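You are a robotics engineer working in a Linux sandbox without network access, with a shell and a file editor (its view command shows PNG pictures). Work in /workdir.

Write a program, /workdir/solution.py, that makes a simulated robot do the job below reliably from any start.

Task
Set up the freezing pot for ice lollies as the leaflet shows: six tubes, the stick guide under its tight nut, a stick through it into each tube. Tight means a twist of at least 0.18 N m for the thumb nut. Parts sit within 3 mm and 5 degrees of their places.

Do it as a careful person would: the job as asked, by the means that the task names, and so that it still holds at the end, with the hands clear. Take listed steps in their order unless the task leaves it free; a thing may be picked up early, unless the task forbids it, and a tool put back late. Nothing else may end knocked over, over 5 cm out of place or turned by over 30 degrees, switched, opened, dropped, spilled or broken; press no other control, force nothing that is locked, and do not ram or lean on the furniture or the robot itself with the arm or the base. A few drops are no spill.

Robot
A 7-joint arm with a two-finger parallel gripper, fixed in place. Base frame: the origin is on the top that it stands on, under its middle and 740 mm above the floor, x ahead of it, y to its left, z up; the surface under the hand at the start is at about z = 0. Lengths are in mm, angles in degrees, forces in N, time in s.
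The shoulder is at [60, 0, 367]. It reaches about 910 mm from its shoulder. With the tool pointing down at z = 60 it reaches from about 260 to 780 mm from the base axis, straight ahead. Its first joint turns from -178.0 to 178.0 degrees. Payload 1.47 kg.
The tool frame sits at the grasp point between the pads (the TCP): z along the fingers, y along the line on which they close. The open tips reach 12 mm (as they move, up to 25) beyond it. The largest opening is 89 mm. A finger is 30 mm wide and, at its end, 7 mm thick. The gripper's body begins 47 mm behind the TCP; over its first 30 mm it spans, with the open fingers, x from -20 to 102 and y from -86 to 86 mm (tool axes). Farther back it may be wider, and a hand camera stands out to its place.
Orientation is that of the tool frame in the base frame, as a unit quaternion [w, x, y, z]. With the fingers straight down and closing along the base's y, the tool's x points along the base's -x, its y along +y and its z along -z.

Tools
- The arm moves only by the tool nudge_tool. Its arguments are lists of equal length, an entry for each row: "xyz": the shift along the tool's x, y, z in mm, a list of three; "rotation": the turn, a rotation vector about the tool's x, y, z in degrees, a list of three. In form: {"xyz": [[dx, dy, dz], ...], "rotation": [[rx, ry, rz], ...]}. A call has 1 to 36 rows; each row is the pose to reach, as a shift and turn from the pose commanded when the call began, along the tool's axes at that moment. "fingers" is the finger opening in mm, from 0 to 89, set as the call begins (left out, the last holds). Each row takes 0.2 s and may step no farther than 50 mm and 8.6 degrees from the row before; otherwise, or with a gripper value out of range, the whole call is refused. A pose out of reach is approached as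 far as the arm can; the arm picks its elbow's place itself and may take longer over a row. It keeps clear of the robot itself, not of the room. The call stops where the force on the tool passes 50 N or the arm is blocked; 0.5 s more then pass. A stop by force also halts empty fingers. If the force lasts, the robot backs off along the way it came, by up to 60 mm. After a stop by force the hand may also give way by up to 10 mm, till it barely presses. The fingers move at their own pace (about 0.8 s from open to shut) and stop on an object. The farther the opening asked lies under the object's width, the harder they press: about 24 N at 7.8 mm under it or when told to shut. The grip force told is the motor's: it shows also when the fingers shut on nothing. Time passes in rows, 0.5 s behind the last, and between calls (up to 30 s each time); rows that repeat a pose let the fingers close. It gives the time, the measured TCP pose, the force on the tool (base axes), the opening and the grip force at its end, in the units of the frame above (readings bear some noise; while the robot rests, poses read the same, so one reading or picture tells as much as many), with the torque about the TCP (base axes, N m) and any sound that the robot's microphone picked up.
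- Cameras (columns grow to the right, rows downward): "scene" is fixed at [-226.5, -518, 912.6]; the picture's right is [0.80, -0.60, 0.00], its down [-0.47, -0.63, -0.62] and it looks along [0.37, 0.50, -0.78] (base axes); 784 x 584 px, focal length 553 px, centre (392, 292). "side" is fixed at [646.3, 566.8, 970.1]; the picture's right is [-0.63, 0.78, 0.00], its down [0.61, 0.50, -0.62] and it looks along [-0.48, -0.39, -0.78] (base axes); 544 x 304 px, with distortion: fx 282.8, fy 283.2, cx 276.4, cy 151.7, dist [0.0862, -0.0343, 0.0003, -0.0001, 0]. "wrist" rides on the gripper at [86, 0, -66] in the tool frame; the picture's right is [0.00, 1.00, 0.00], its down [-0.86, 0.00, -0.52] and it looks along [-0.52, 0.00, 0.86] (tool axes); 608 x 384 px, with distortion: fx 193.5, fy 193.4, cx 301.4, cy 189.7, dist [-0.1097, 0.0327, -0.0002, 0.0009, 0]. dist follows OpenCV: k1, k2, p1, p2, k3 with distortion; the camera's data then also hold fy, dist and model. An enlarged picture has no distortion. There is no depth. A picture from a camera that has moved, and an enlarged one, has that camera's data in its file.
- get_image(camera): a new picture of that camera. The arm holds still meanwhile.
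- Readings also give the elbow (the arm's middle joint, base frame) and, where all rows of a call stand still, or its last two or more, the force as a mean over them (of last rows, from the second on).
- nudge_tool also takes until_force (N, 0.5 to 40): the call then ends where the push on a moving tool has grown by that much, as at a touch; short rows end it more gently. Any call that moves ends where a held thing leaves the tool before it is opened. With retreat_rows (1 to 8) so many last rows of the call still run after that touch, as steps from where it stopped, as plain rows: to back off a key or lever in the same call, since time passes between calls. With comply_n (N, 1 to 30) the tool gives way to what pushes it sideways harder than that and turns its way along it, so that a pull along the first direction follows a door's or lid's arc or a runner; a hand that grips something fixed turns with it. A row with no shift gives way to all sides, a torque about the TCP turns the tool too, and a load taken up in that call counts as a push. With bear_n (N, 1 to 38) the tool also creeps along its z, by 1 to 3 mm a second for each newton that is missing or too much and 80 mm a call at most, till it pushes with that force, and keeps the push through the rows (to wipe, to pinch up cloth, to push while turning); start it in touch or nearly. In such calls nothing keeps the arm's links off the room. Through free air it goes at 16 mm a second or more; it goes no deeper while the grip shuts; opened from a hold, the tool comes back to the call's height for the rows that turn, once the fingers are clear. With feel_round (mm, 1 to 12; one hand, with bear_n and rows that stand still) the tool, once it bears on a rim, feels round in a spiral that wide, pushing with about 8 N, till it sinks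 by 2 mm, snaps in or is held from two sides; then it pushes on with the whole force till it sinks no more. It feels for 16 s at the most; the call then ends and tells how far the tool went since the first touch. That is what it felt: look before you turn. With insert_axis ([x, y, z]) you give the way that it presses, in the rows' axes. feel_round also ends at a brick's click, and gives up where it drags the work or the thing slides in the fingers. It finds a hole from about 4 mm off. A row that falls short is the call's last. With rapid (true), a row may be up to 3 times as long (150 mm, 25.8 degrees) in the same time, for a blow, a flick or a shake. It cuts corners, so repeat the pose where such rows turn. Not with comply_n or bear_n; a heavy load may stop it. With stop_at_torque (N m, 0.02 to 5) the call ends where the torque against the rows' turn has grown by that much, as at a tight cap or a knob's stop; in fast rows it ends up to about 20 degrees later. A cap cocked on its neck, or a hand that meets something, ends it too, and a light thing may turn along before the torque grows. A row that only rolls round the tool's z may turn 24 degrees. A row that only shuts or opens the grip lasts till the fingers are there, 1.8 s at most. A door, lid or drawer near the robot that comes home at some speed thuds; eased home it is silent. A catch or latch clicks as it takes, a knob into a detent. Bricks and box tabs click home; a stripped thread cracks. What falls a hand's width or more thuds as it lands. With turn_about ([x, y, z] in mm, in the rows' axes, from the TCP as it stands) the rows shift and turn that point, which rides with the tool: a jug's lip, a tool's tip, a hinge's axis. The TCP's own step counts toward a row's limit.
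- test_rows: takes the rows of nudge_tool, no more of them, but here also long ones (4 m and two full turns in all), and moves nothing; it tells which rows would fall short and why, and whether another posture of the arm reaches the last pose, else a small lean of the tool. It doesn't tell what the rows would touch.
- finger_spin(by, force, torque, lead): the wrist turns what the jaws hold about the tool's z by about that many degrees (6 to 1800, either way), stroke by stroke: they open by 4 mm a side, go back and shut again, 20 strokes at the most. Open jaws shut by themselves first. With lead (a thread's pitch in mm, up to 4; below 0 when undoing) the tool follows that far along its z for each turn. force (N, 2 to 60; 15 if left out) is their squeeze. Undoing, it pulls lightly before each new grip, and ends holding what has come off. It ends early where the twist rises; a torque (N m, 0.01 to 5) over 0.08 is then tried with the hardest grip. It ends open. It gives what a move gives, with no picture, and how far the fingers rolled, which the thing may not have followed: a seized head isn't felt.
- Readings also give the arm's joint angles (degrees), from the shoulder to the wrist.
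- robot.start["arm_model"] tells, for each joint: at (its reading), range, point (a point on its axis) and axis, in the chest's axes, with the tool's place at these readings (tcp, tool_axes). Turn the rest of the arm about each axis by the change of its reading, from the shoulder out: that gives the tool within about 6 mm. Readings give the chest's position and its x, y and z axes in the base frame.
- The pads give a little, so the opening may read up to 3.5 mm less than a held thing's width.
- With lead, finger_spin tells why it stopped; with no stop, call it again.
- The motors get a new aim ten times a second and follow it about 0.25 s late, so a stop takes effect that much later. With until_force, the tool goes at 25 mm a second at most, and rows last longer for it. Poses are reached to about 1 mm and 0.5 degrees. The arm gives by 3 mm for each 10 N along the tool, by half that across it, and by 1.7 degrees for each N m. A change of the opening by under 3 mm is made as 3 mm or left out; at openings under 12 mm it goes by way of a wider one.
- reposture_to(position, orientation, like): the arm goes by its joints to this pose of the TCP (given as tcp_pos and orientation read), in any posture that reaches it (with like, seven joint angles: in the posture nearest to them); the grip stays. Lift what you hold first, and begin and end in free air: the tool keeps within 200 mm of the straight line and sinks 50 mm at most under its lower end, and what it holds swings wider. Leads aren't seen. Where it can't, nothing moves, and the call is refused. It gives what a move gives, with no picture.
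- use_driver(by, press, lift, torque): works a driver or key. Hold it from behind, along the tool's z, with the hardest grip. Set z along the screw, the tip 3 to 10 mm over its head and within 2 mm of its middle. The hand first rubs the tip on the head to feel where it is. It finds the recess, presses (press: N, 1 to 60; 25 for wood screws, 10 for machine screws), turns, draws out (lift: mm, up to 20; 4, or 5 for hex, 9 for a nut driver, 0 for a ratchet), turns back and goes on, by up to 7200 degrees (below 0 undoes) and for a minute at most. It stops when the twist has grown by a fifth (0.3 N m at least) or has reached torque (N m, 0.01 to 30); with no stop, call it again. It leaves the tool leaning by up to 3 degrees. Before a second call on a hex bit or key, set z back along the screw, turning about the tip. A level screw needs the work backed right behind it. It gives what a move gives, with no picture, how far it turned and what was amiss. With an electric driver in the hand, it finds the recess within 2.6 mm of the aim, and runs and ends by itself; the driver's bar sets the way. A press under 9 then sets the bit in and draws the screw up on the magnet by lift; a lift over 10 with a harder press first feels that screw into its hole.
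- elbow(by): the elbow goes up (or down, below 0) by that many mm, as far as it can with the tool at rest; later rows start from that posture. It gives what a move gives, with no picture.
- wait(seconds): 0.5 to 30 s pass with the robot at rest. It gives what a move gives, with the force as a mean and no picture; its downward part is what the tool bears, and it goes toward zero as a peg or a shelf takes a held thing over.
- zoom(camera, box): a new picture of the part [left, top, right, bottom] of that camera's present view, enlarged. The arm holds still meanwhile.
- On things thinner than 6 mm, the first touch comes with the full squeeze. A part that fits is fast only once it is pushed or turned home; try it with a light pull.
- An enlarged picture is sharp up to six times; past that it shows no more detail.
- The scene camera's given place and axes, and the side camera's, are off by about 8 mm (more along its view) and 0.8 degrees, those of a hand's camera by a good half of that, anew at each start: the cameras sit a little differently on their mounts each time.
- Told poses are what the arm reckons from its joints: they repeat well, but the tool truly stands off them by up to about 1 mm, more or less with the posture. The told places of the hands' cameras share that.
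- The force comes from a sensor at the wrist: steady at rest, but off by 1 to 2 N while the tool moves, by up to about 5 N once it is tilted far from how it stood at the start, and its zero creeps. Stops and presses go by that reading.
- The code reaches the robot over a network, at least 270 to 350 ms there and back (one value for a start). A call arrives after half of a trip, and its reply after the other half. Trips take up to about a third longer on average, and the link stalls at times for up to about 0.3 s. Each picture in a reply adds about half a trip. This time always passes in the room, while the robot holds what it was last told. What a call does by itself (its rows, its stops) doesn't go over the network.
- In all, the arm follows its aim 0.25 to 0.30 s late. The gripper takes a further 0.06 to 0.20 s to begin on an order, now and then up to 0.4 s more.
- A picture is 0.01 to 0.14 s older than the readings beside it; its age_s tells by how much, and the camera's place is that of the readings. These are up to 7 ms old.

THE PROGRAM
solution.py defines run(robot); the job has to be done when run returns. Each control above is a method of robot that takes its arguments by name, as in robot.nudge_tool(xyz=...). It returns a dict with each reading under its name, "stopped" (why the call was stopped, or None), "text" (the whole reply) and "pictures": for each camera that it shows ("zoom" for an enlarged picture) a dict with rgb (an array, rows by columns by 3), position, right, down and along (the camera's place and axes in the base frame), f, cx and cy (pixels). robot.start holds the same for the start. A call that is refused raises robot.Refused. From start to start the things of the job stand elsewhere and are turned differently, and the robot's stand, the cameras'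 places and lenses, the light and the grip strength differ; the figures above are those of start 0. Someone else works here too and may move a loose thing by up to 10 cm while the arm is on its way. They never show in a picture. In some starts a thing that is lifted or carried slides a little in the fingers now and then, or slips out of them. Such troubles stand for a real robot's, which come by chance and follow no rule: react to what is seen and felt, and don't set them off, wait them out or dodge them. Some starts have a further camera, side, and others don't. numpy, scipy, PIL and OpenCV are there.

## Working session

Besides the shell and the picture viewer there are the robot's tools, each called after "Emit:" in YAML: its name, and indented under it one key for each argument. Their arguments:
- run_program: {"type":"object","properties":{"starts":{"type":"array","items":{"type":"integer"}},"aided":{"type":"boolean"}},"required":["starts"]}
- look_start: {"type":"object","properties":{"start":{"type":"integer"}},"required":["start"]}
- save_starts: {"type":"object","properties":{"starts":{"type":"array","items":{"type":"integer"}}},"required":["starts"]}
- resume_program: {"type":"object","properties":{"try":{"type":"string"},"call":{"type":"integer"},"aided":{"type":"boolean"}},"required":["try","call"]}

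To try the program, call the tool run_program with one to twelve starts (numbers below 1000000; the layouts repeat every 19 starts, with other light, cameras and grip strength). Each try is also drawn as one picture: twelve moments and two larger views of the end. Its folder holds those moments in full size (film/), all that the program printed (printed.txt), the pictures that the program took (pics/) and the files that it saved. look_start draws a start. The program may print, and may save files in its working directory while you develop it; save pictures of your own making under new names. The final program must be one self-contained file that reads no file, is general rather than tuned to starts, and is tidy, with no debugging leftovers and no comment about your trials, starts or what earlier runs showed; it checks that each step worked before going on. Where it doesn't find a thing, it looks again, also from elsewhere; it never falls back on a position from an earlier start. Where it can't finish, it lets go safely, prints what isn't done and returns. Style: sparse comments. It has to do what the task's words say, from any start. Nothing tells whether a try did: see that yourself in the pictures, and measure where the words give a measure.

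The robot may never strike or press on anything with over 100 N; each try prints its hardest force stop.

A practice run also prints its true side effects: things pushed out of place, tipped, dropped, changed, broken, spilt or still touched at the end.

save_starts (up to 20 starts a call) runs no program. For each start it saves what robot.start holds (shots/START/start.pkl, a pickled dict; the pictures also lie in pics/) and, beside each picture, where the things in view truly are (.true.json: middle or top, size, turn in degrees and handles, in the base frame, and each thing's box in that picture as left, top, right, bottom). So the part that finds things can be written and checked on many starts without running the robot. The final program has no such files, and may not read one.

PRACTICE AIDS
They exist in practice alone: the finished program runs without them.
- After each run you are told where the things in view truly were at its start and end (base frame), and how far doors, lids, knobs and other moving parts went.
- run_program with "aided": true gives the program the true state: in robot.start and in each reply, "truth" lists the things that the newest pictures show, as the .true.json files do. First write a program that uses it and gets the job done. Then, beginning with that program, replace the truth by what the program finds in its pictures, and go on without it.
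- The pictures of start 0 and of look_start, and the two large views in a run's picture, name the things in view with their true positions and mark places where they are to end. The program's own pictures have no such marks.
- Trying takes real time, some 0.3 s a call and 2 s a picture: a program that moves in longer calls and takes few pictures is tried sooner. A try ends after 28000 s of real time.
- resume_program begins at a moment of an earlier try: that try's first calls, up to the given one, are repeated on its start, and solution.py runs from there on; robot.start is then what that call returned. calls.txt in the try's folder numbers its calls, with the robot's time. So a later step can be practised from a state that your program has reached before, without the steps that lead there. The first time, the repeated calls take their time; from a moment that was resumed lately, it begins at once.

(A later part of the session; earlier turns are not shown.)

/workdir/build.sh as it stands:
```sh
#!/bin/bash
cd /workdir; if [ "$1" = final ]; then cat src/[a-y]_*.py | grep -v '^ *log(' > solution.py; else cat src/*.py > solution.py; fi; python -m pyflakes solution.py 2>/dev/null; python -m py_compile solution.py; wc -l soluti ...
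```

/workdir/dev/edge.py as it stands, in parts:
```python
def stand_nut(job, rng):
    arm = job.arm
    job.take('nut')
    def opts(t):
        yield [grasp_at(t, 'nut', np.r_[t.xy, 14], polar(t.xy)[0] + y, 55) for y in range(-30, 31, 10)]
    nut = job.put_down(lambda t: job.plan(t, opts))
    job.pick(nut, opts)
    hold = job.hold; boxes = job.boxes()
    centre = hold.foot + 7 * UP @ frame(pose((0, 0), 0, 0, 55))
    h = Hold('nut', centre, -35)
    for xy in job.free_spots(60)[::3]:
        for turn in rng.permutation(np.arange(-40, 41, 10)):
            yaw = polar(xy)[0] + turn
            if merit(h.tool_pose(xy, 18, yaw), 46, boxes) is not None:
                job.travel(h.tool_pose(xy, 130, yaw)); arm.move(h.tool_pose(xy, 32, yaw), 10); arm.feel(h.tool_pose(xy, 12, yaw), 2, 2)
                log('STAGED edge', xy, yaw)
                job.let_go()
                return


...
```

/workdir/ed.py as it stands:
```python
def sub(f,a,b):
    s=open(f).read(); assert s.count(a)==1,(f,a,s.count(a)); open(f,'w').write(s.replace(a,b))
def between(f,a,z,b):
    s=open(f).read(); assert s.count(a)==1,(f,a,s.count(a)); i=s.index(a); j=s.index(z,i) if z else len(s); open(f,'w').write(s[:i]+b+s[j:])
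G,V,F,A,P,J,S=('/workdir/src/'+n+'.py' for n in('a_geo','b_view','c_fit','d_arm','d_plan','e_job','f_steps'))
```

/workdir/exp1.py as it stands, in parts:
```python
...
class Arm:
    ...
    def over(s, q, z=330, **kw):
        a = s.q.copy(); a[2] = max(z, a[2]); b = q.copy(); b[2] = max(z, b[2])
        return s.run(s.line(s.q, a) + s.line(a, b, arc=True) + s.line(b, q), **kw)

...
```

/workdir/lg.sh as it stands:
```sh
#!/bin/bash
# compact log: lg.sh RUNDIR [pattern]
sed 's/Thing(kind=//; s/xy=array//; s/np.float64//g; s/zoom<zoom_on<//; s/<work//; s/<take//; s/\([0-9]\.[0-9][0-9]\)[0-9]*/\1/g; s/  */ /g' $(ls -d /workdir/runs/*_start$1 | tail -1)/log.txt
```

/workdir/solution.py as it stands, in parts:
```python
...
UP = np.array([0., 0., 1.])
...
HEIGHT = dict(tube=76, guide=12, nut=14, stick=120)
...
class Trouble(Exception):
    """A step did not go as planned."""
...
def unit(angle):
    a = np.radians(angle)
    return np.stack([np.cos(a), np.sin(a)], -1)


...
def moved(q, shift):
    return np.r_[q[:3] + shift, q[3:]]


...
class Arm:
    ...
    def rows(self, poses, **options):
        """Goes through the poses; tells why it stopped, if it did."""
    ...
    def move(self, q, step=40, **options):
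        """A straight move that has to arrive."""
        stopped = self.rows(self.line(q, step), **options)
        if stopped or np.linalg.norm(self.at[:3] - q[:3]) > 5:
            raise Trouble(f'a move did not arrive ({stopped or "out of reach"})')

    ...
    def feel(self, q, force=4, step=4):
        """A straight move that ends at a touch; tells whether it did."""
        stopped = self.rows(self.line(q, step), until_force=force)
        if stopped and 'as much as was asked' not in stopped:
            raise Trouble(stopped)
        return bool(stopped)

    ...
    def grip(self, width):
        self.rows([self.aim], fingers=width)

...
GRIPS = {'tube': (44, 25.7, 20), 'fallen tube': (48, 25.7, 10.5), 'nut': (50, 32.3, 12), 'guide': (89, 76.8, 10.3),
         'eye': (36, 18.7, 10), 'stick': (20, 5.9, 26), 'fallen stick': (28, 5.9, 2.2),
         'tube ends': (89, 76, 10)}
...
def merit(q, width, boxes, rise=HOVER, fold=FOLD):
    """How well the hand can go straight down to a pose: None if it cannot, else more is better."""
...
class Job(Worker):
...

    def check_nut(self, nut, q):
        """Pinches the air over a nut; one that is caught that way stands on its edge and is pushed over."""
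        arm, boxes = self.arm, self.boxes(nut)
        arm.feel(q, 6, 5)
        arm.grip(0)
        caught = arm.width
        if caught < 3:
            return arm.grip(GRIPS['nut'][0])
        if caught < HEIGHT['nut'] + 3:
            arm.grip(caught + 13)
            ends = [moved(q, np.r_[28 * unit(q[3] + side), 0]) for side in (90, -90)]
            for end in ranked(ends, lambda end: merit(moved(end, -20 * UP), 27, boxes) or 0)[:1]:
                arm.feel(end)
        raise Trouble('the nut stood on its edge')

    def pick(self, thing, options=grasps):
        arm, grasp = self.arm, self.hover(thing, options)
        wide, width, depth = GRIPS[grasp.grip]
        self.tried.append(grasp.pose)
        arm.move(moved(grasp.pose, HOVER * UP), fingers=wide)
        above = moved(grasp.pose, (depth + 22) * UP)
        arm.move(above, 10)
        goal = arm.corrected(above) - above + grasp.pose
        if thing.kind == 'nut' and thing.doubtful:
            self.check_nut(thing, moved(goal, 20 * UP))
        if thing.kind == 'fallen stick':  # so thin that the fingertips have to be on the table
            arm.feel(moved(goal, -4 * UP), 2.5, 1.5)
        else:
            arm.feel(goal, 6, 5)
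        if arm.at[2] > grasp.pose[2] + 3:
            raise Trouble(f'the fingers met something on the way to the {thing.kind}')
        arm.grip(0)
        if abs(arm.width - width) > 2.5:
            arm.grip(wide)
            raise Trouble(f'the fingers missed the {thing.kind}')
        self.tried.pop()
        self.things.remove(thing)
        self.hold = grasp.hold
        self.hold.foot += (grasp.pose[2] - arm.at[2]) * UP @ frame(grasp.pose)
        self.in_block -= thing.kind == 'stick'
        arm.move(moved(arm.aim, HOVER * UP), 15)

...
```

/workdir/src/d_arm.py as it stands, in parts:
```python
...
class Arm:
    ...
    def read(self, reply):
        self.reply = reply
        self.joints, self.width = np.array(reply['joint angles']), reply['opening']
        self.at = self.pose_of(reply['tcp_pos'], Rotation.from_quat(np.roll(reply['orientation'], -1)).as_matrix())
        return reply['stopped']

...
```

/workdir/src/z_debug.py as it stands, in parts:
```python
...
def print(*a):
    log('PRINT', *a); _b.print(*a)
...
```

Emit:
run_program:
  starts: [95,104,98,103,102]
  aided: true

```text
start 95: the program ran to its end; ended at 455 s after 249 calls; force stops 0; side effects: none; picture: runs/029_start95/film.png
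truly, at the start (base frame, mm): freezing pot middle [393.0, 31.0, 56.0], turned 169.0 degrees; lolly tube middle [499.0, 285.0, 38.0], turned -112.0 degrees; lolly tube middle [215.0, 125.0, 38.0], turned 127.0 degrees; lolly tube middle [168.0, 536.0, 38.0], turned 52.0 degrees; lolly tube middle [292.0, 226.0, 38.0], turned -58.0 degrees; lolly tube middle [104.0, 332.0, 13.0], turned 80.0 degrees; lolly tube middle [347.0, 198.0, 38.0], turned 94.0 degrees; stick guide middle [424.0, -226.0, 6.0], turned 90.0 degrees; bamboo stick middle [211.0, -402.0, 68.0], turned -96.0 degrees; bamboo stick middle [207.0, -446.0, 68.0], turned -96.0 degrees; bamboo stick middle [256.0, -407.0, 68.0], turned -96.0 degrees; bamboo stick middle [252.0, -450.0, 68.0], turned -96.0 degrees; bamboo stick middle [301.0, -411.0, 68.0], turned -96.0 degrees; bamboo stick middle [297.0, -455.0, 68.0], turned -96.0 degrees; thumb nut middle [180.0, -27.0, 7.0], turned -96.0 degrees; leaflet middle [642.0, 126.0, 133.0], turned -90.0 degrees
truly, at the end (base frame, mm): freezing pot middle [393.0, 31.0, 56.0], turned 169.0 degrees; lolly tube middle [499.0, 285.0, 38.0], turned -112.0 degrees; lolly tube middle [215.0, 125.0, 38.0], turned 127.0 degrees; lolly tube middle [168.0, 536.0, 38.0], turned 52.0 degrees; lolly tube middle [292.0, 226.0, 38.0], turned -58.0 degrees; lolly tube middle [104.0, 332.0, 13.0], turned 80.0 degrees; lolly tube middle [347.0, 198.0, 38.0], turned 94.0 degrees; stick guide middle [424.0, -226.0, 6.0], turned 90.0 degrees; bamboo stick middle [211.0, -402.0, 68.0], turned -96.0 degrees; thumb nut middle [71.0, -300.0, 7.0], turned 157.0 degrees; stick block middle [254.0, -429.0, 19.0], turned -96.0 degrees
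Trouble: staged
Trouble: the nut stood on its edge
Trouble: the nut stood on its edge
Trouble: the nut stood on its edge
done [1, 1]

start 104: the program ran to its end; ended at 235 s after 126 calls; force stops 0; side effects: none; picture: runs/029_start104/film.png
truly, at the start (base frame, mm): freezing pot middle [441.0, -64.0, 56.0], turned -26.0 degrees; lolly tube middle [431.0, 306.0, 38.0], turned -142.0 degrees; lolly tube middle [411.0, 364.0, 38.0], turned -90.0 degrees; lolly tube middle [508.0, 158.0, 38.0], turned -114.0 degrees; lolly tube middle [405.0, 209.0, 38.0], turned 42.0 degrees; lolly tube middle [451.0, 176.0, 38.0], turned -173.0 degrees; lolly tube middle [489.0, 276.0, 38.0], turned -161.0 degrees; stick guide middle [281.0, 156.0, 6.0], turned -25.0 degrees; bamboo stick middle [205.0, -226.0, 68.0], turned -107.0 degrees; bamboo stick middle [192.0, -268.0, 68.0], turned -107.0 degrees; bamboo stick middle [248.0, -239.0, 68.0], turned -107.0 degrees; bamboo stick middle [235.0, -281.0, 68.0], turned -107.0 degrees; bamboo stick middle [291.0, -252.0, 68.0], turned -107.0 degrees; bamboo stick middle [279.0, -294.0, 68.0], turned -107.0 degrees; thumb nut middle [730.0, 250.0, 7.0], turned 55.0 degrees; leaflet middle [650.0, -207.0, 133.0], turned -139.0 degrees
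truly, at the end (base frame, mm): freezing pot middle [441.0, -64.0, 56.0], turned -26.0 degrees; lolly tube middle [431.0, 306.0, 38.0], turned -142.0 degrees; lolly tube middle [411.0, 364.0, 38.0], turned -90.0 degrees; lolly tube middle [508.0, 158.0, 38.0], turned -114.0 degrees; lolly tube middle [405.0, 209.0, 38.0], turned 42.0 degrees; lolly tube middle [451.0, 176.0, 38.0], turned -173.0 degrees; lolly tube middle [489.0, 276.0, 38.0], turned -161.0 degrees; stick guide middle [281.0, 156.0, 6.0], turned -25.0 degrees; bamboo stick middle [205.0, -226.0, 68.0], turned -107.0 degrees; bamboo stick middle [192.0, -268.0, 68.0], turned -107.0 degrees; bamboo stick middle [248.0, -239.0, 68.0], turned -107.0 degrees; bamboo stick middle [235.0, -281.0, 68.0], turned -107.0 degrees; bamboo stick middle [291.0, -252.0, 68.0], turned -107.0 degrees; bamboo stick middle [279.0, -294.0, 68.0], turned -107.0 degrees; thumb nut middle [283.0, -459.0, 7.0], turned -120.0 degrees; stick block middle [242.0, -260.0, 19.0], turned -107.0 degrees
Trouble: staged
done [1, 1]

start 98: the program ran to its end; ended at 195 s after 111 calls; force stops 0; side effects: none; picture: runs/029_start98/film.png
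truly, at the start (base frame, mm): freezing pot middle [384.0, 139.0, 56.0], turned -4.0 degrees; lolly tube middle [650.0, 86.0, 38.0], turned 12.0 degrees; lolly tube middle [629.0, 15.0, 38.0], turned 67.0 degrees; lolly tube middle [600.0, 429.0, 38.0], turned -120.0 degrees; lolly tube middle [799.0, 188.0, 38.0], turned -125.0 degrees; lolly tube middle [540.0, 59.0, 38.0], turned -155.0 degrees; lolly tube middle [517.0, 394.0, 38.0], turned 32.0 degrees; stick guide middle [233.0, -26.0, 6.0], turned -135.0 degrees; bamboo stick middle [193.0, -299.0, 68.0], turned -112.0 degrees; bamboo stick middle [177.0, -340.0, 68.0], turned -112.0 degrees; bamboo stick middle [235.0, -316.0, 68.0], turned -112.0 degrees; bamboo stick middle [218.0, -357.0, 68.0], turned -112.0 degrees; bamboo stick middle [276.0, -333.0, 68.0], turned -112.0 degrees; bamboo stick middle [260.0, -374.0, 68.0], turned -112.0 degrees; thumb nut middle [513.0, 289.0, 7.0], turned -96.0 degrees; stick block middle [226.0, -336.0, 19.0], turned -112.0 degrees
truly, at the end (base frame, mm): 
Trouble: staged
done [1, 1]

start 103: the program ran to its end; ended at 242 s after 135 calls; force stops 0; side effects: none; picture: runs/029_start103/film.png
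truly, at the start (base frame, mm): freezing pot middle [382.0, 114.0, 56.0], turned -34.0 degrees; lolly tube middle [121.0, 342.0, 38.0], turned 133.0 degrees; lolly tube middle [226.0, 281.0, 38.0], turned 2.0 degrees; lolly tube middle [183.0, 569.0, 38.0], turned -89.0 degrees; lolly tube middle [322.0, 309.0, 38.0], turned -93.0 degrees; lolly tube middle [438.0, 457.0, 38.0], turned 138.0 degrees; lolly tube middle [401.0, 387.0, 38.0], turned 46.0 degrees; stick guide middle [245.0, -125.0, 6.0], turned -59.0 degrees; bamboo stick middle [183.0, -318.0, 68.0], turned -56.0 degrees; bamboo stick middle [207.0, -354.0, 68.0], turned -56.0 degrees; bamboo stick middle [220.0, -293.0, 68.0], turned -56.0 degrees; bamboo stick middle [245.0, -329.0, 68.0], turned -56.0 degrees; bamboo stick middle [258.0, -268.0, 68.0], turned -56.0 degrees; bamboo stick middle [282.0, -304.0, 68.0], turned -56.0 degrees; thumb nut middle [188.0, 196.0, 7.0], turned 100.0 degrees; stick block middle [232.0, -311.0, 19.0], turned -56.0 degrees
truly, at the end (base frame, mm): freezing pot middle [382.0, 114.0, 56.0], turned -34.0 degrees; lolly tube middle [121.0, 342.0, 38.0], turned 133.0 degrees; lolly tube middle [226.0, 281.0, 38.0], turned 2.0 degrees; lolly tube middle [183.0, 569.0, 38.0], turned -89.0 degrees; lolly tube middle [322.0, 309.0, 38.0], turned -93.0 degrees; lolly tube middle [438.0, 457.0, 38.0], turned 138.0 degrees; lolly tube middle [401.0, 387.0, 38.0], turned 46.0 degrees; stick guide middle [245.0, -125.0, 6.0], turned -59.0 degrees; bamboo stick middle [183.0, -318.0, 68.0], turned -56.0 degrees; bamboo stick middle [207.0, -354.0, 68.0], turned -56.0 degrees; bamboo stick middle [220.0, -293.0, 68.0], turned -56.0 degrees; bamboo stick middle [245.0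, -329.0, 68.0], turned -56.0 degrees; bamboo stick middle [258.0, -268.0, 68.0], turned -56.0 degrees; bamboo stick middle [282.0, -304.0, 68.0], turned -56.0 degrees; thumb nut middle [458.0, -212.0, 7.0], turned 103.0 degrees; stick block middle [232.0, -311.0, 19.0], turned -56.0 degrees
Trouble: staged
done [1, 1]

start 102: the program ran to its end; ended at 358 s after 198 calls; force stops 0; side effects: none; picture: runs/029_start102/film.png
truly, at the start (base frame, mm): freezing pot middle [344.0, 175.0, 56.0], turned 89.0 degrees; lolly tube middle [209.0, 353.0, 38.0], turned -136.0 degrees; lolly tube middle [466.0, 704.0, 38.0], turned -161.0 degrees; lolly tube middle [325.0, 314.0, 38.0], turned 96.0 degrees; lolly tube middle [282.0, 388.0, 38.0], turned 99.0 degrees; lolly tube middle [177.0, 594.0, 38.0], turned 175.0 degrees; lolly tube middle [192.0, 154.0, 38.0], turned 24.0 degrees; stick guide middle [290.0, -53.0, 6.0], turned -92.0 degrees; bamboo stick middle [240.0, -192.0, 68.0], turned -96.0 degrees; bamboo stick middle [236.0, -236.0, 68.0], turned -96.0 degrees; bamboo stick middle [285.0, -197.0, 68.0], turned -96.0 degrees; bamboo stick middle [280.0, -240.0, 68.0], turned -96.0 degrees; bamboo stick middle [330.0, -201.0, 68.0], turned -96.0 degrees; bamboo stick middle [325.0, -245.0, 68.0], turned -96.0 degrees; thumb nut middle [117.0, 390.0, 7.0], turned -50.0 degrees; leaflet middle [575.0, 273.0, 133.0], turned -90.0 degrees
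truly, at the end (base frame, mm): freezing pot middle [344.0, 175.0, 56.0], turned 89.0 degrees; lolly tube middle [209.0, 353.0, 38.0], turned -136.0 degrees; lolly tube middle [466.0, 704.0, 38.0], turned -161.0 degrees; lolly tube middle [325.0, 314.0, 38.0], turned 96.0 degrees; lolly tube middle [282.0, 388.0, 38.0], turned 99.0 degrees; lolly tube middle [177.0, 594.0, 38.0], turned 175.0 degrees; lolly tube middle [192.0, 154.0, 38.0], turned 24.0 degrees; stick guide middle [290.0, -53.0, 6.0], turned -92.0 degrees; bamboo stick middle [285.0, -197.0, 68.0], turned -96.0 degrees; bamboo stick middle [330.0, -201.0, 68.0], turned -96.0 degrees; bamboo stick middle [325.0, -245.0, 68.0], turned -96.0 degrees; thumb nut middle [76.0, 455.0, 17.0], turned 178.0 degrees; tube block middle [280.0, 560.0, 16.0], turned -90.0 degrees
Trouble: a move did not arrive (stopped in row 5: the held thing left the tool; the commanded pose is now the measured one)
Trouble: staged
done [1, 1]
```

```bash
cd /workdir && for s in 95 104 98 103 102; do echo "== $s"; ./lg.sh $s | awk '/STAGED/{p=1} p' | grep -E "STAGED|PRINT|close|look_at<|check_nut|grip<pick" | sed -E 's/ \[-?[0-9]+,-?[0-9]+,-?[0-9]+,[0-9]+,.*\] *(stopped)?/ \1/; s/, yaw=.*doubtful=[A-Za-z]*//' | cut -c1-150 | head -22; done
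```

```text
== 95
STAGED edge [ 48.48 -329.8 ] -62.0
PRINT Trouble: staged
#120 pic26 look_at<hover<pick [('b nut',[51,-328,17],-152,90)]
close 'nut', ([ 49., -326.])) -> [ 49.28 -325.17] -7.5 0.97 0.58
#123 226s feel<check_nut<pick [48.7,-325.2,48.1,-90.0,-0.2,0.0] F[-0.1,0.0,0.1] T0.0 w49.6 
#124 227s grip<check_nut<pick [48.6,-325.8,50.4,-90.2,0.0,-0.2] F[-1.9,2.4,8.9] T0.0 w27.8 
PRINT Trouble: the nut stood on its edge
#159 pic36 look_at<hover<pick [('b nut',[60,-331,17],-172,90)]
close 'nut', ([ 58., -329.])) -> [ 60.31 -328.94] 11.8 0.91 0.56
#162 296s feel<check_nut<pick [60.5,-328.4,47.8,-50.1,0.2,-0.1] F[-0.2,-0.1,0.0] T0.0 w50.0 
#163 298s grip<check_nut<pick [60.0,-329.0,50.1,-50.1,0.1,-0.2] F[-1.0,0.6,5.8] T0.0 w27.8 
PRINT Trouble: the nut stood on its edge
#198 pic46 look_at<hover<pick [('b nut',[61,-330,16],-175,90)]
close 'nut', ([ 61., -332.])) -> [ 56.64 -328.04] -1.1 0.6 0.53
#201 365s feel<check_nut<pick [57.0,-328.2,47.9,-10.0,0.3,0.1] F[-0.2,-0.2,-0.2] T-0.01 w49.6 
#202 367s grip<check_nut<pick [56.9,-328.2,48.0,-10.1,0.3,0.1] F[-0.3,-0.2,-0.1] T-0.01 w14.1 
#203 368s grip<check_nut<pick [56.9,-328.1,47.9,-10.1,0.3,0.1] F[-0.2,-0.2,0.0] T0.0 w26.6 
#204 371s feel<check_nut<pick [61.1,-300.1,47.3,-10.1,0.3,0.1] F[-0.2,-0.2,-0.3] T0.0 w26.6 
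PRINT Trouble: the nut stood on its edge
#239 pic56 look_at<hover<pick [('b nut',[66,-306,7],155,0)]
close 'nut', ([ 64., -305.])) -> [ 65.74 -305.54] -10.4 1.0 0.93
#243 442s grip<pick<step [66.0,-305.7,27.4,-90.2,-0.0,0.0] F[-0.2,0.0,-0.5] T-0.01 w32.9 
== 104
STAGED edge [ 296.72 -485.35] -104.0
PRINT Trouble: staged
#116 pic27 look_at<hover<pick [('b nut',[305,-465,7],-116,0)]
close 'nut', ([ 307., -461.])) -> [ 305.31 -464.17] -2.4 0.95 0.99
#120 221s grip<pick<step [304.9,-464.6,26.8,-60.0,0.2,0.3] F[-0.3,-0.1,-0.1] T0.01 w32.9 
PRINT done [1, 1]
== 98
STAGED edge [441.48 -81.09] 28.0
PRINT Trouble: staged
#101 pic25 look_at<hover<pick [('b nut',[461,-72,7],-55,180)]
close 'nut', ([460., -71.])) -> [459.97 -72.49] -0.3 0.99 0.99
#105 182s grip<pick<step [459.7,-72.2,27.1,-9.8,-0.0,0.0] F[0.0,0.2,0.2] T-0.01 w31.8 
PRINT done [1, 1]
== 103
STAGED edge [ 483.81 -225.35] -38.0
PRINT Trouble: staged
#125 pic26 look_at<hover<pick [('b nut',[464,-216,7],110,0)]
close 'nut', ([ 463., -215.])) -> [ 464.12 -216.5 ] 7.5 0.95 0.97
#129 228s grip<pick<step [463.7,-216.2,27.2,-20.0,-0.3,-0.1] F[0.3,0.0,0.1] T0.0 w32.3 
PRINT done [1, 1]
== 102
STAGED edge [ 75.7 449.73] 98.0
PRINT Trouble: staged
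#185 pic45 look_at<hover<pick [('b nut',[111,456,17],-171,90)]
close 'nut', ([112., 457.])) -> [111.91 453.55] -9.7 0.94 0.71
#188 337s feel<check_nut<pick [111.4,452.8,47.0,80.1,-0.1,-0.2] F[-0.2,0.1,0.4] T-0.01 w50.0 
#189 340s grip<check_nut<pick [111.5,456.7,56.4,79.9,0.3,0.4] F[-0.1,0.5,0.4] T-0.02 w0.0 stopped in row 1: the held thing left the tool; the commande
#190 341s grip<check_nut<pick [111.4,457.2,56.3,79.8,0.4,0.3] F[-0.2,0.3,0.5] T-0.02 w50.0 
#192 345s grip<pick<step [111.1,453.5,27.0,79.8,0.1,-0.1] F[-0.4,0.5,0.6] T0.0 w31.8 
PRINT done [1, 1]
```

```bash
cd /workdir && cat > /tmp/e5.py <<'EOF'
from ed import *
between(S,"    def check_nut(self, nut, q):","    def pick(self",'''    def check_nut(self, nut, q):
        """Pinches the air over a nut's grasp; a nut caught that way stands on its edge and is pushed over."""
        arm, boxes = self.arm, self.boxes(nut)
        arm.feel(moved(q, 15 * UP), 6, 5)
        if not arm.grip(0) and arm.width < 3:
            return arm.grip(GRIPS['nut'][0])
        if abs(arm.width - HEIGHT['nut']) < 3:
            arm.grip(27)
            arm.move(moved(q, 20 * UP))
            ends = [moved(q, np.r_[28 * unit(q[3] + side), 0]) for side in (90, -90)]
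            arm.feel(moved(max(ends, key=lambda end: merit(end, 27, boxes) or 0), 20 * UP))
        raise Trouble('the nut stood on its edge')

''')
sub(S,"self.check_nut(thing, moved(goal, 20 * UP))","self.check_nut(thing, goal)")
sub(A,"        self.rows([self.aim], fingers=width)","        return self.rows([self.aim], fingers=width)")
EOF
python /tmp/e5.py; ./build.sh && cat dev/edge.py >> solution.py; sed -i 's/^                job.let_go()$/                arm.grip(36); arm.grip(46); job.let_go()/' dev/edge.py;  ./build.sh && cat dev/edge.py >> solution.py
```

```text
1603 solution.py
1603 solution.py
```

Emit:
run_program:
  starts: [95,102,107]
  aided: true

```text
start 95: the program ran to its end; ended at 467 s after 258 calls; force stops 0; side effects: none; picture: runs/030_start95/film.png
truly, at the start (base frame, mm): freezing pot middle [393.0, 31.0, 56.0], turned 169.0 degrees; lolly tube middle [499.0, 285.0, 38.0], turned -112.0 degrees; lolly tube middle [215.0, 125.0, 38.0], turned 127.0 degrees; lolly tube middle [168.0, 536.0, 38.0], turned 52.0 degrees; lolly tube middle [292.0, 226.0, 38.0], turned -58.0 degrees; lolly tube middle [104.0, 332.0, 13.0], turned 80.0 degrees; lolly tube middle [347.0, 198.0, 38.0], turned 94.0 degrees; stick guide middle [424.0, -226.0, 6.0], turned 90.0 degrees; bamboo stick middle [211.0, -402.0, 68.0], turned -96.0 degrees; bamboo stick middle [207.0, -446.0, 68.0], turned -96.0 degrees; bamboo stick middle [256.0, -407.0, 68.0], turned -96.0 degrees; bamboo stick middle [252.0, -450.0, 68.0], turned -96.0 degrees; bamboo stick middle [301.0, -411.0, 68.0], turned -96.0 degrees; bamboo stick middle [297.0, -455.0, 68.0], turned -96.0 degrees; thumb nut middle [180.0, -27.0, 7.0], turned -96.0 degrees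; leaflet middle [642.0, 126.0, 133.0], turned -90.0 degrees
truly, at the end (base frame, mm): freezing pot middle [393.0, 31.0, 56.0], turned 169.0 degrees; lolly tube middle [499.0, 285.0, 38.0], turned -112.0 degrees; lolly tube middle [215.0, 125.0, 38.0], turned 127.0 degrees; lolly tube middle [168.0, 536.0, 38.0], turned 52.0 degrees; lolly tube middle [292.0, 226.0, 38.0], turned -58.0 degrees; lolly tube middle [104.0, 332.0, 13.0], turned 80.0 degrees; lolly tube middle [347.0, 198.0, 38.0], turned 94.0 degrees; stick guide middle [424.0, -226.0, 6.0], turned 90.0 degrees; bamboo stick middle [211.0, -402.0, 68.0], turned -96.0 degrees; bamboo stick middle [207.0, -446.0, 68.0], turned -96.0 degrees; bamboo stick middle [252.0, -450.0, 68.0], turned -96.0 degrees; thumb nut middle [50.0, -301.0, 7.0], turned -137.0 degrees; stick block middle [254.0, -429.0, 19.0], turned -96.0 degrees
Trouble: staged
Trouble: the nut stood on its edge
Trouble: the nut stood on its edge
Trouble: the nut stood on its edge
done [1, 1]

start 102: the program ran to its end; ended at 939 s after 529 calls; force stops 0; side effects: lolly nut on the floor; picture: runs/030_start102/film.png
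truly, at the start (base frame, mm): freezing pot middle [344.0, 175.0, 56.0], turned 89.0 degrees; lolly tube middle [209.0, 353.0, 38.0], turned -136.0 degrees; lolly tube middle [466.0, 704.0, 38.0], turned -161.0 degrees; lolly tube middle [325.0, 314.0, 38.0], turned 96.0 degrees; lolly tube middle [282.0, 388.0, 38.0], turned 99.0 degrees; lolly tube middle [177.0, 594.0, 38.0], turned 175.0 degrees; lolly tube middle [192.0, 154.0, 38.0], turned 24.0 degrees; stick guide middle [290.0, -53.0, 6.0], turned -92.0 degrees; bamboo stick middle [240.0, -192.0, 68.0], turned -96.0 degrees; bamboo stick middle [236.0, -236.0, 68.0], turned -96.0 degrees; bamboo stick middle [285.0, -197.0, 68.0], turned -96.0 degrees; bamboo stick middle [280.0, -240.0, 68.0], turned -96.0 degrees; bamboo stick middle [330.0, -201.0, 68.0], turned -96.0 degrees; bamboo stick middle [325.0, -245.0, 68.0], turned -96.0 degrees; thumb nut middle [117.0, 390.0, 7.0], turned -50.0 degrees; leaflet middle [575.0, 273.0, 133.0], turned -90.0 degrees
truly, at the end (base frame, mm): freezing pot middle [344.0, 175.0, 56.0], turned 89.0 degrees; lolly tube middle [209.0, 353.0, 38.0], turned -136.0 degrees; lolly tube middle [466.0, 704.0, 38.0], turned -161.0 degrees; lolly tube middle [325.0, 314.0, 38.0], turned 96.0 degrees; lolly tube middle [282.0, 388.0, 38.0], turned 99.0 degrees; lolly tube middle [177.0, 594.0, 38.0], turned 175.0 degrees; lolly tube middle [192.0, 154.0, 38.0], turned 24.0 degrees; stick guide middle [290.0, -53.0, 6.0], turned -92.0 degrees; bamboo stick middle [240.0, -192.0, 68.0], turned -96.0 degrees; bamboo stick middle [236.0, -236.0, 68.0], turned -96.0 degrees; bamboo stick middle [285.0, -197.0, 68.0], turned -96.0 degrees; bamboo stick middle [280.0, -240.0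, 68.0], turned -96.0 degrees; bamboo stick middle [330.0, -201.0, 68.0], turned -96.0 degrees; bamboo stick middle [325.0, -245.0, 68.0], turned -96.0 degrees; thumb nut middle [-743.0, 365.0, -723.0], turned 21.0 degrees; leaflet middle [575.0, 273.0, 133.0], turned -90.0 degrees
Trouble: the held thing left the tool; the commanded pose is now the measured one
Trouble: no nut was found that the hand can get at
Trouble: no nut was found that the hand can get at
Trouble: no nut was found that the hand can get at
Trouble: no nut was found that the hand can get at
Trouble: no nut was found that the hand can get at
Trouble: no nut was found that the hand can get at
Trouble: no nut was found that the hand can get at
Trouble: no nut was found that the hand can get at
Trouble: no nut was found that the hand can get at
done []

start 107: the program ran to its end; ended at 368 s after 204 calls; force stops 0; side effects: none; picture: runs/030_start107/film.png
truly, at the start (base frame, mm): freezing pot middle [422.0, 37.0, 56.0], turned -92.0 degrees; lolly tube middle [401.0, 398.0, 38.0], turned -168.0 degrees; lolly tube middle [394.0, 171.0, 38.0], turned 141.0 degrees; lolly tube middle [461.0, 219.0, 38.0], turned -145.0 degrees; lolly tube middle [228.0, 43.0, 38.0], turned -28.0 degrees; lolly tube middle [208.0, 194.0, 38.0], turned -27.0 degrees; lolly tube middle [136.0, 438.0, 38.0], turned -29.0 degrees; stick guide middle [337.0, -191.0, 6.0], turned 135.0 degrees; bamboo stick middle [204.0, -320.0, 68.0], turned -113.0 degrees; bamboo stick middle [187.0, -361.0, 68.0], turned -113.0 degrees; bamboo stick middle [246.0, -338.0, 68.0], turned -113.0 degrees; bamboo stick middle [228.0, -378.0, 68.0], turned -113.0 degrees; bamboo stick middle [287.0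, -355.0, 68.0], turned -113.0 degrees; bamboo stick middle [270.0, -396.0, 68.0], turned -113.0 degrees; thumb nut middle [13.0, 290.0, 7.0], turned 162.0 degrees; leaflet middle [666.0, 85.0, 133.0], turned -89.0 degrees
truly, at the end (base frame, mm): 
Trouble: staged
Trouble: the nut stood on its edge
Trouble: the nut stood on its edge
done [1, 1]
```

```bash
cd /workdir; ./lg.sh 102 | grep -B7 -m1 "PRINT" | cut -c1-200; for s in 95 107; do echo "== $s"; ./lg.sh $s | awk '/STAGED/{p=1} p' | grep -E "STAGED|PRINT|close|look_at<|check_nut|grip<pick" | sed -E 's/ \[-?[0-9]+,-?[0-9]+,-?[0-9]+,[0-9]+,.*\] *(stopped)?/ \1/; s/, yaw=.*doubtful=[A-Za-z]*//' | cut -c1-130 | grep -v feel | head -22; done
```

```text
#59 107s move<pick<stand_nut<first [38.2,526.9,129.8,62.0,55.0,-0.0] F[0.5,1.1,0.9] T-0.02 w49.7 [99,45,16,130,55,-60,-14] 
#60 109s move<pick<stand_nut<first [38.0,526.8,63.6,61.9,55.0,-0.0] F[0.2,1.1,1.0] T-0.06 w49.7 [100,58,14,124,50,-64,-8] 
#61 112s feel<pick<stand_nut<first [37.5,526.6,30.2,62.0,55.0,-0.0] F[0.3,1.0,1.1] T-0.04 w49.7 [100,64,13,120,48,-66,-6] 
#62 113s grip<pick<stand_nut<first [37.6,526.5,30.3,62.0,55.0,-0.0] F[0.5,0.9,1.2] T-0.04 w32.5 [100,64,13,120,48,-66,-6] 
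#63 116s move<pick<stand_nut<first [37.8,526.1,129.8,62.0,54.9,-0.0] F[0.4,1.0,0.0] T-0.04 w32.5 [99,45,16,130,55,-60,-14] 
#64 117s swing<travel<stand_nut<first [38.3,526.0,160.1,62.0,54.9,-0.0] F[0.3,1.0,-0.1] T-0.04 w32.5 [98,40,17,132,59,-58,-17] 
#65 119s swing<travel<stand_nut<first [-79.4,613.3,95.0,73.4,27.7,17.2] F[0.3,1.2,-0.6] T0.04 w0.0 [97,42,12,113,39,-10,-14] the held thing left the tool; the commanded pose is now the [('heard','thud
PRINT Trouble: the held thing left the tool; the commanded pose is now the measured one
== 95
STAGED edge [ 49.53 -299.82] -62.0
PRINT Trouble: staged
#122 pic26 look_at<hover<pick [('b nut',[50,-299,16],-148,90)]
close 'nut', ([ 46., -299.])) -> [ 51.61 -295.97] 11.0 0.91 0.49
#126 232s grip<check_nut<pick [51.8,-295.8,42.1,-90.1,0.2,-0.3] F[0.3,0.2,0.1] T-0.01 w34.4 
PRINT Trouble: the nut stood on its edge
#161 pic36 look_at<hover<pick [('b nut',[52,-298,17],-147,90)]
close 'nut', ([ 52., -296.])) -> [ 50.3 -296.41] 9.5 0.87 0.65
#165 300s grip<check_nut<pick [49.8,-296.4,43.9,-50.2,0.2,0.2] F[0.0,1.0,4.3] T0.0 w30.3 
PRINT Trouble: the nut stood on its edge
#200 pic46 look_at<hover<pick [('b nut',[51,-301,17],-140,90)]
close 'nut', ([ 49., -302.])) -> [ 46.81 -301.82] -9.9 0.95 0.64
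#204 370s grip<check_nut<pick [46.7,-301.9,44.1,-10.0,0.1,-0.2] F[-0.2,0.1,2.9] T-0.01 w14.1 
#205 371s grip<check_nut<pick [46.6,-301.9,43.0,-10.0,0.1,-0.2] F[0.0,0.0,-0.2] T-0.01 w26.6 
#206 372s move<check_nut<pick [46.5,-301.4,47.9,-10.0,0.1,-0.2] F[-0.3,0.0,0.0] T-0.01 w26.6 
PRINT Trouble: the nut stood on its edge
#246 pic56 look_at<hover<pick [('b nut',[54,-283,7],-175,0)]
close 'nut', ([ 58., -281.])) -> [ 52.53 -283.11] -3.3 0.93 0.96
#248 pic57 look_at<hover<pick [('b nut',[54,-283,7],-175,0)]
close 'nut', ([ 52.53, -283.11]).False_) -> [ 53.55 -282.83] 10.5 1.0 0.99
#252 453s grip<pick<step [53.8,-282.7,27.6,-130.3,-0.3,0.1] F[-0.2,0.0,0.0] T0.0 w31.8 
PRINT done [1, 1]
== 107
STAGED edge [ 22.37 358.03] 106.00
PRINT Trouble: staged
#111 pic25 look_at<hover<pick [('b nut',[21,358,16],-164,90)]
close 'nut', ([ 22., 361.])) -> [ 20.36 354.85] 12.3 0.97 0.74
#115 207s grip<check_nut<pick [20.4,358.0,48.2,89.8,0.7,-0.2] F[-0.3,-0.7,10.9] T-0.04 w26.4 
PRINT Trouble: the nut stood on its edge
#150 pic35 look_at<hover<pick [('b nut',[13,362,17],-178,90)]
close 'nut', ([ 13., 367.])) -> [ 9.4 361.84] -2.2 0.58 0.51
#152 pic36 look_at<hover<pick [('b nut',[13,362,17],-178,90)]
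close 'nut', ([ 9.4 , 361.84]).True_) -> [ 9.87 356.47] 4.4 0.93 0.6
#156 279s grip<check_nut<pick [9.3,357.0,43.3,50.1,0.4,0.2] F[-0.3,0.0,0.9] T0.01 w14.0 
#157 280s grip<check_nut<pick [10.2,356.7,43.5,50.1,0.4,0.2] F[0.2,-0.3,-0.1] T0.0 w26.8 
#158 281s move<check_nut<pick [10.0,356.4,47.7,50.1,0.4,0.2] F[0.2,-0.3,-0.4] T0.0 w26.8 
PRINT Trouble: the nut stood on its edge
#194 pic46 look_at<hover<pick []
close 'nut', ([ -2., 379.])) -> [ -1.26 378.85] 12.2 1.0 0.96
#198 354s grip<pick<step [-1.6,378.4,26.9,100.0,-0.2,-0.3] F[-0.2,-0.2,0.1] T0.0 w32.8 
PRINT done [1, 1]
```

```bash
cd /workdir && ./build.sh && cat > chk.py <<'EOF'
# end-state check from a run's reply text is manual; this lists the troubles and end time from logs
import sys,glob
for s in sys.argv[1:]:
    d=sorted(glob.glob(f'/workdir/runs/*_start{s}'))[-1]
    print(s, open(d+'/printed.txt').read().strip().replace('\n',' | ')[:400])
EOF
ls runs/030_start95
```

```text
1603 solution.py
calls.txt
data.pkl
film
film.png
log.txt
pics
printed.txt
solution.py
```

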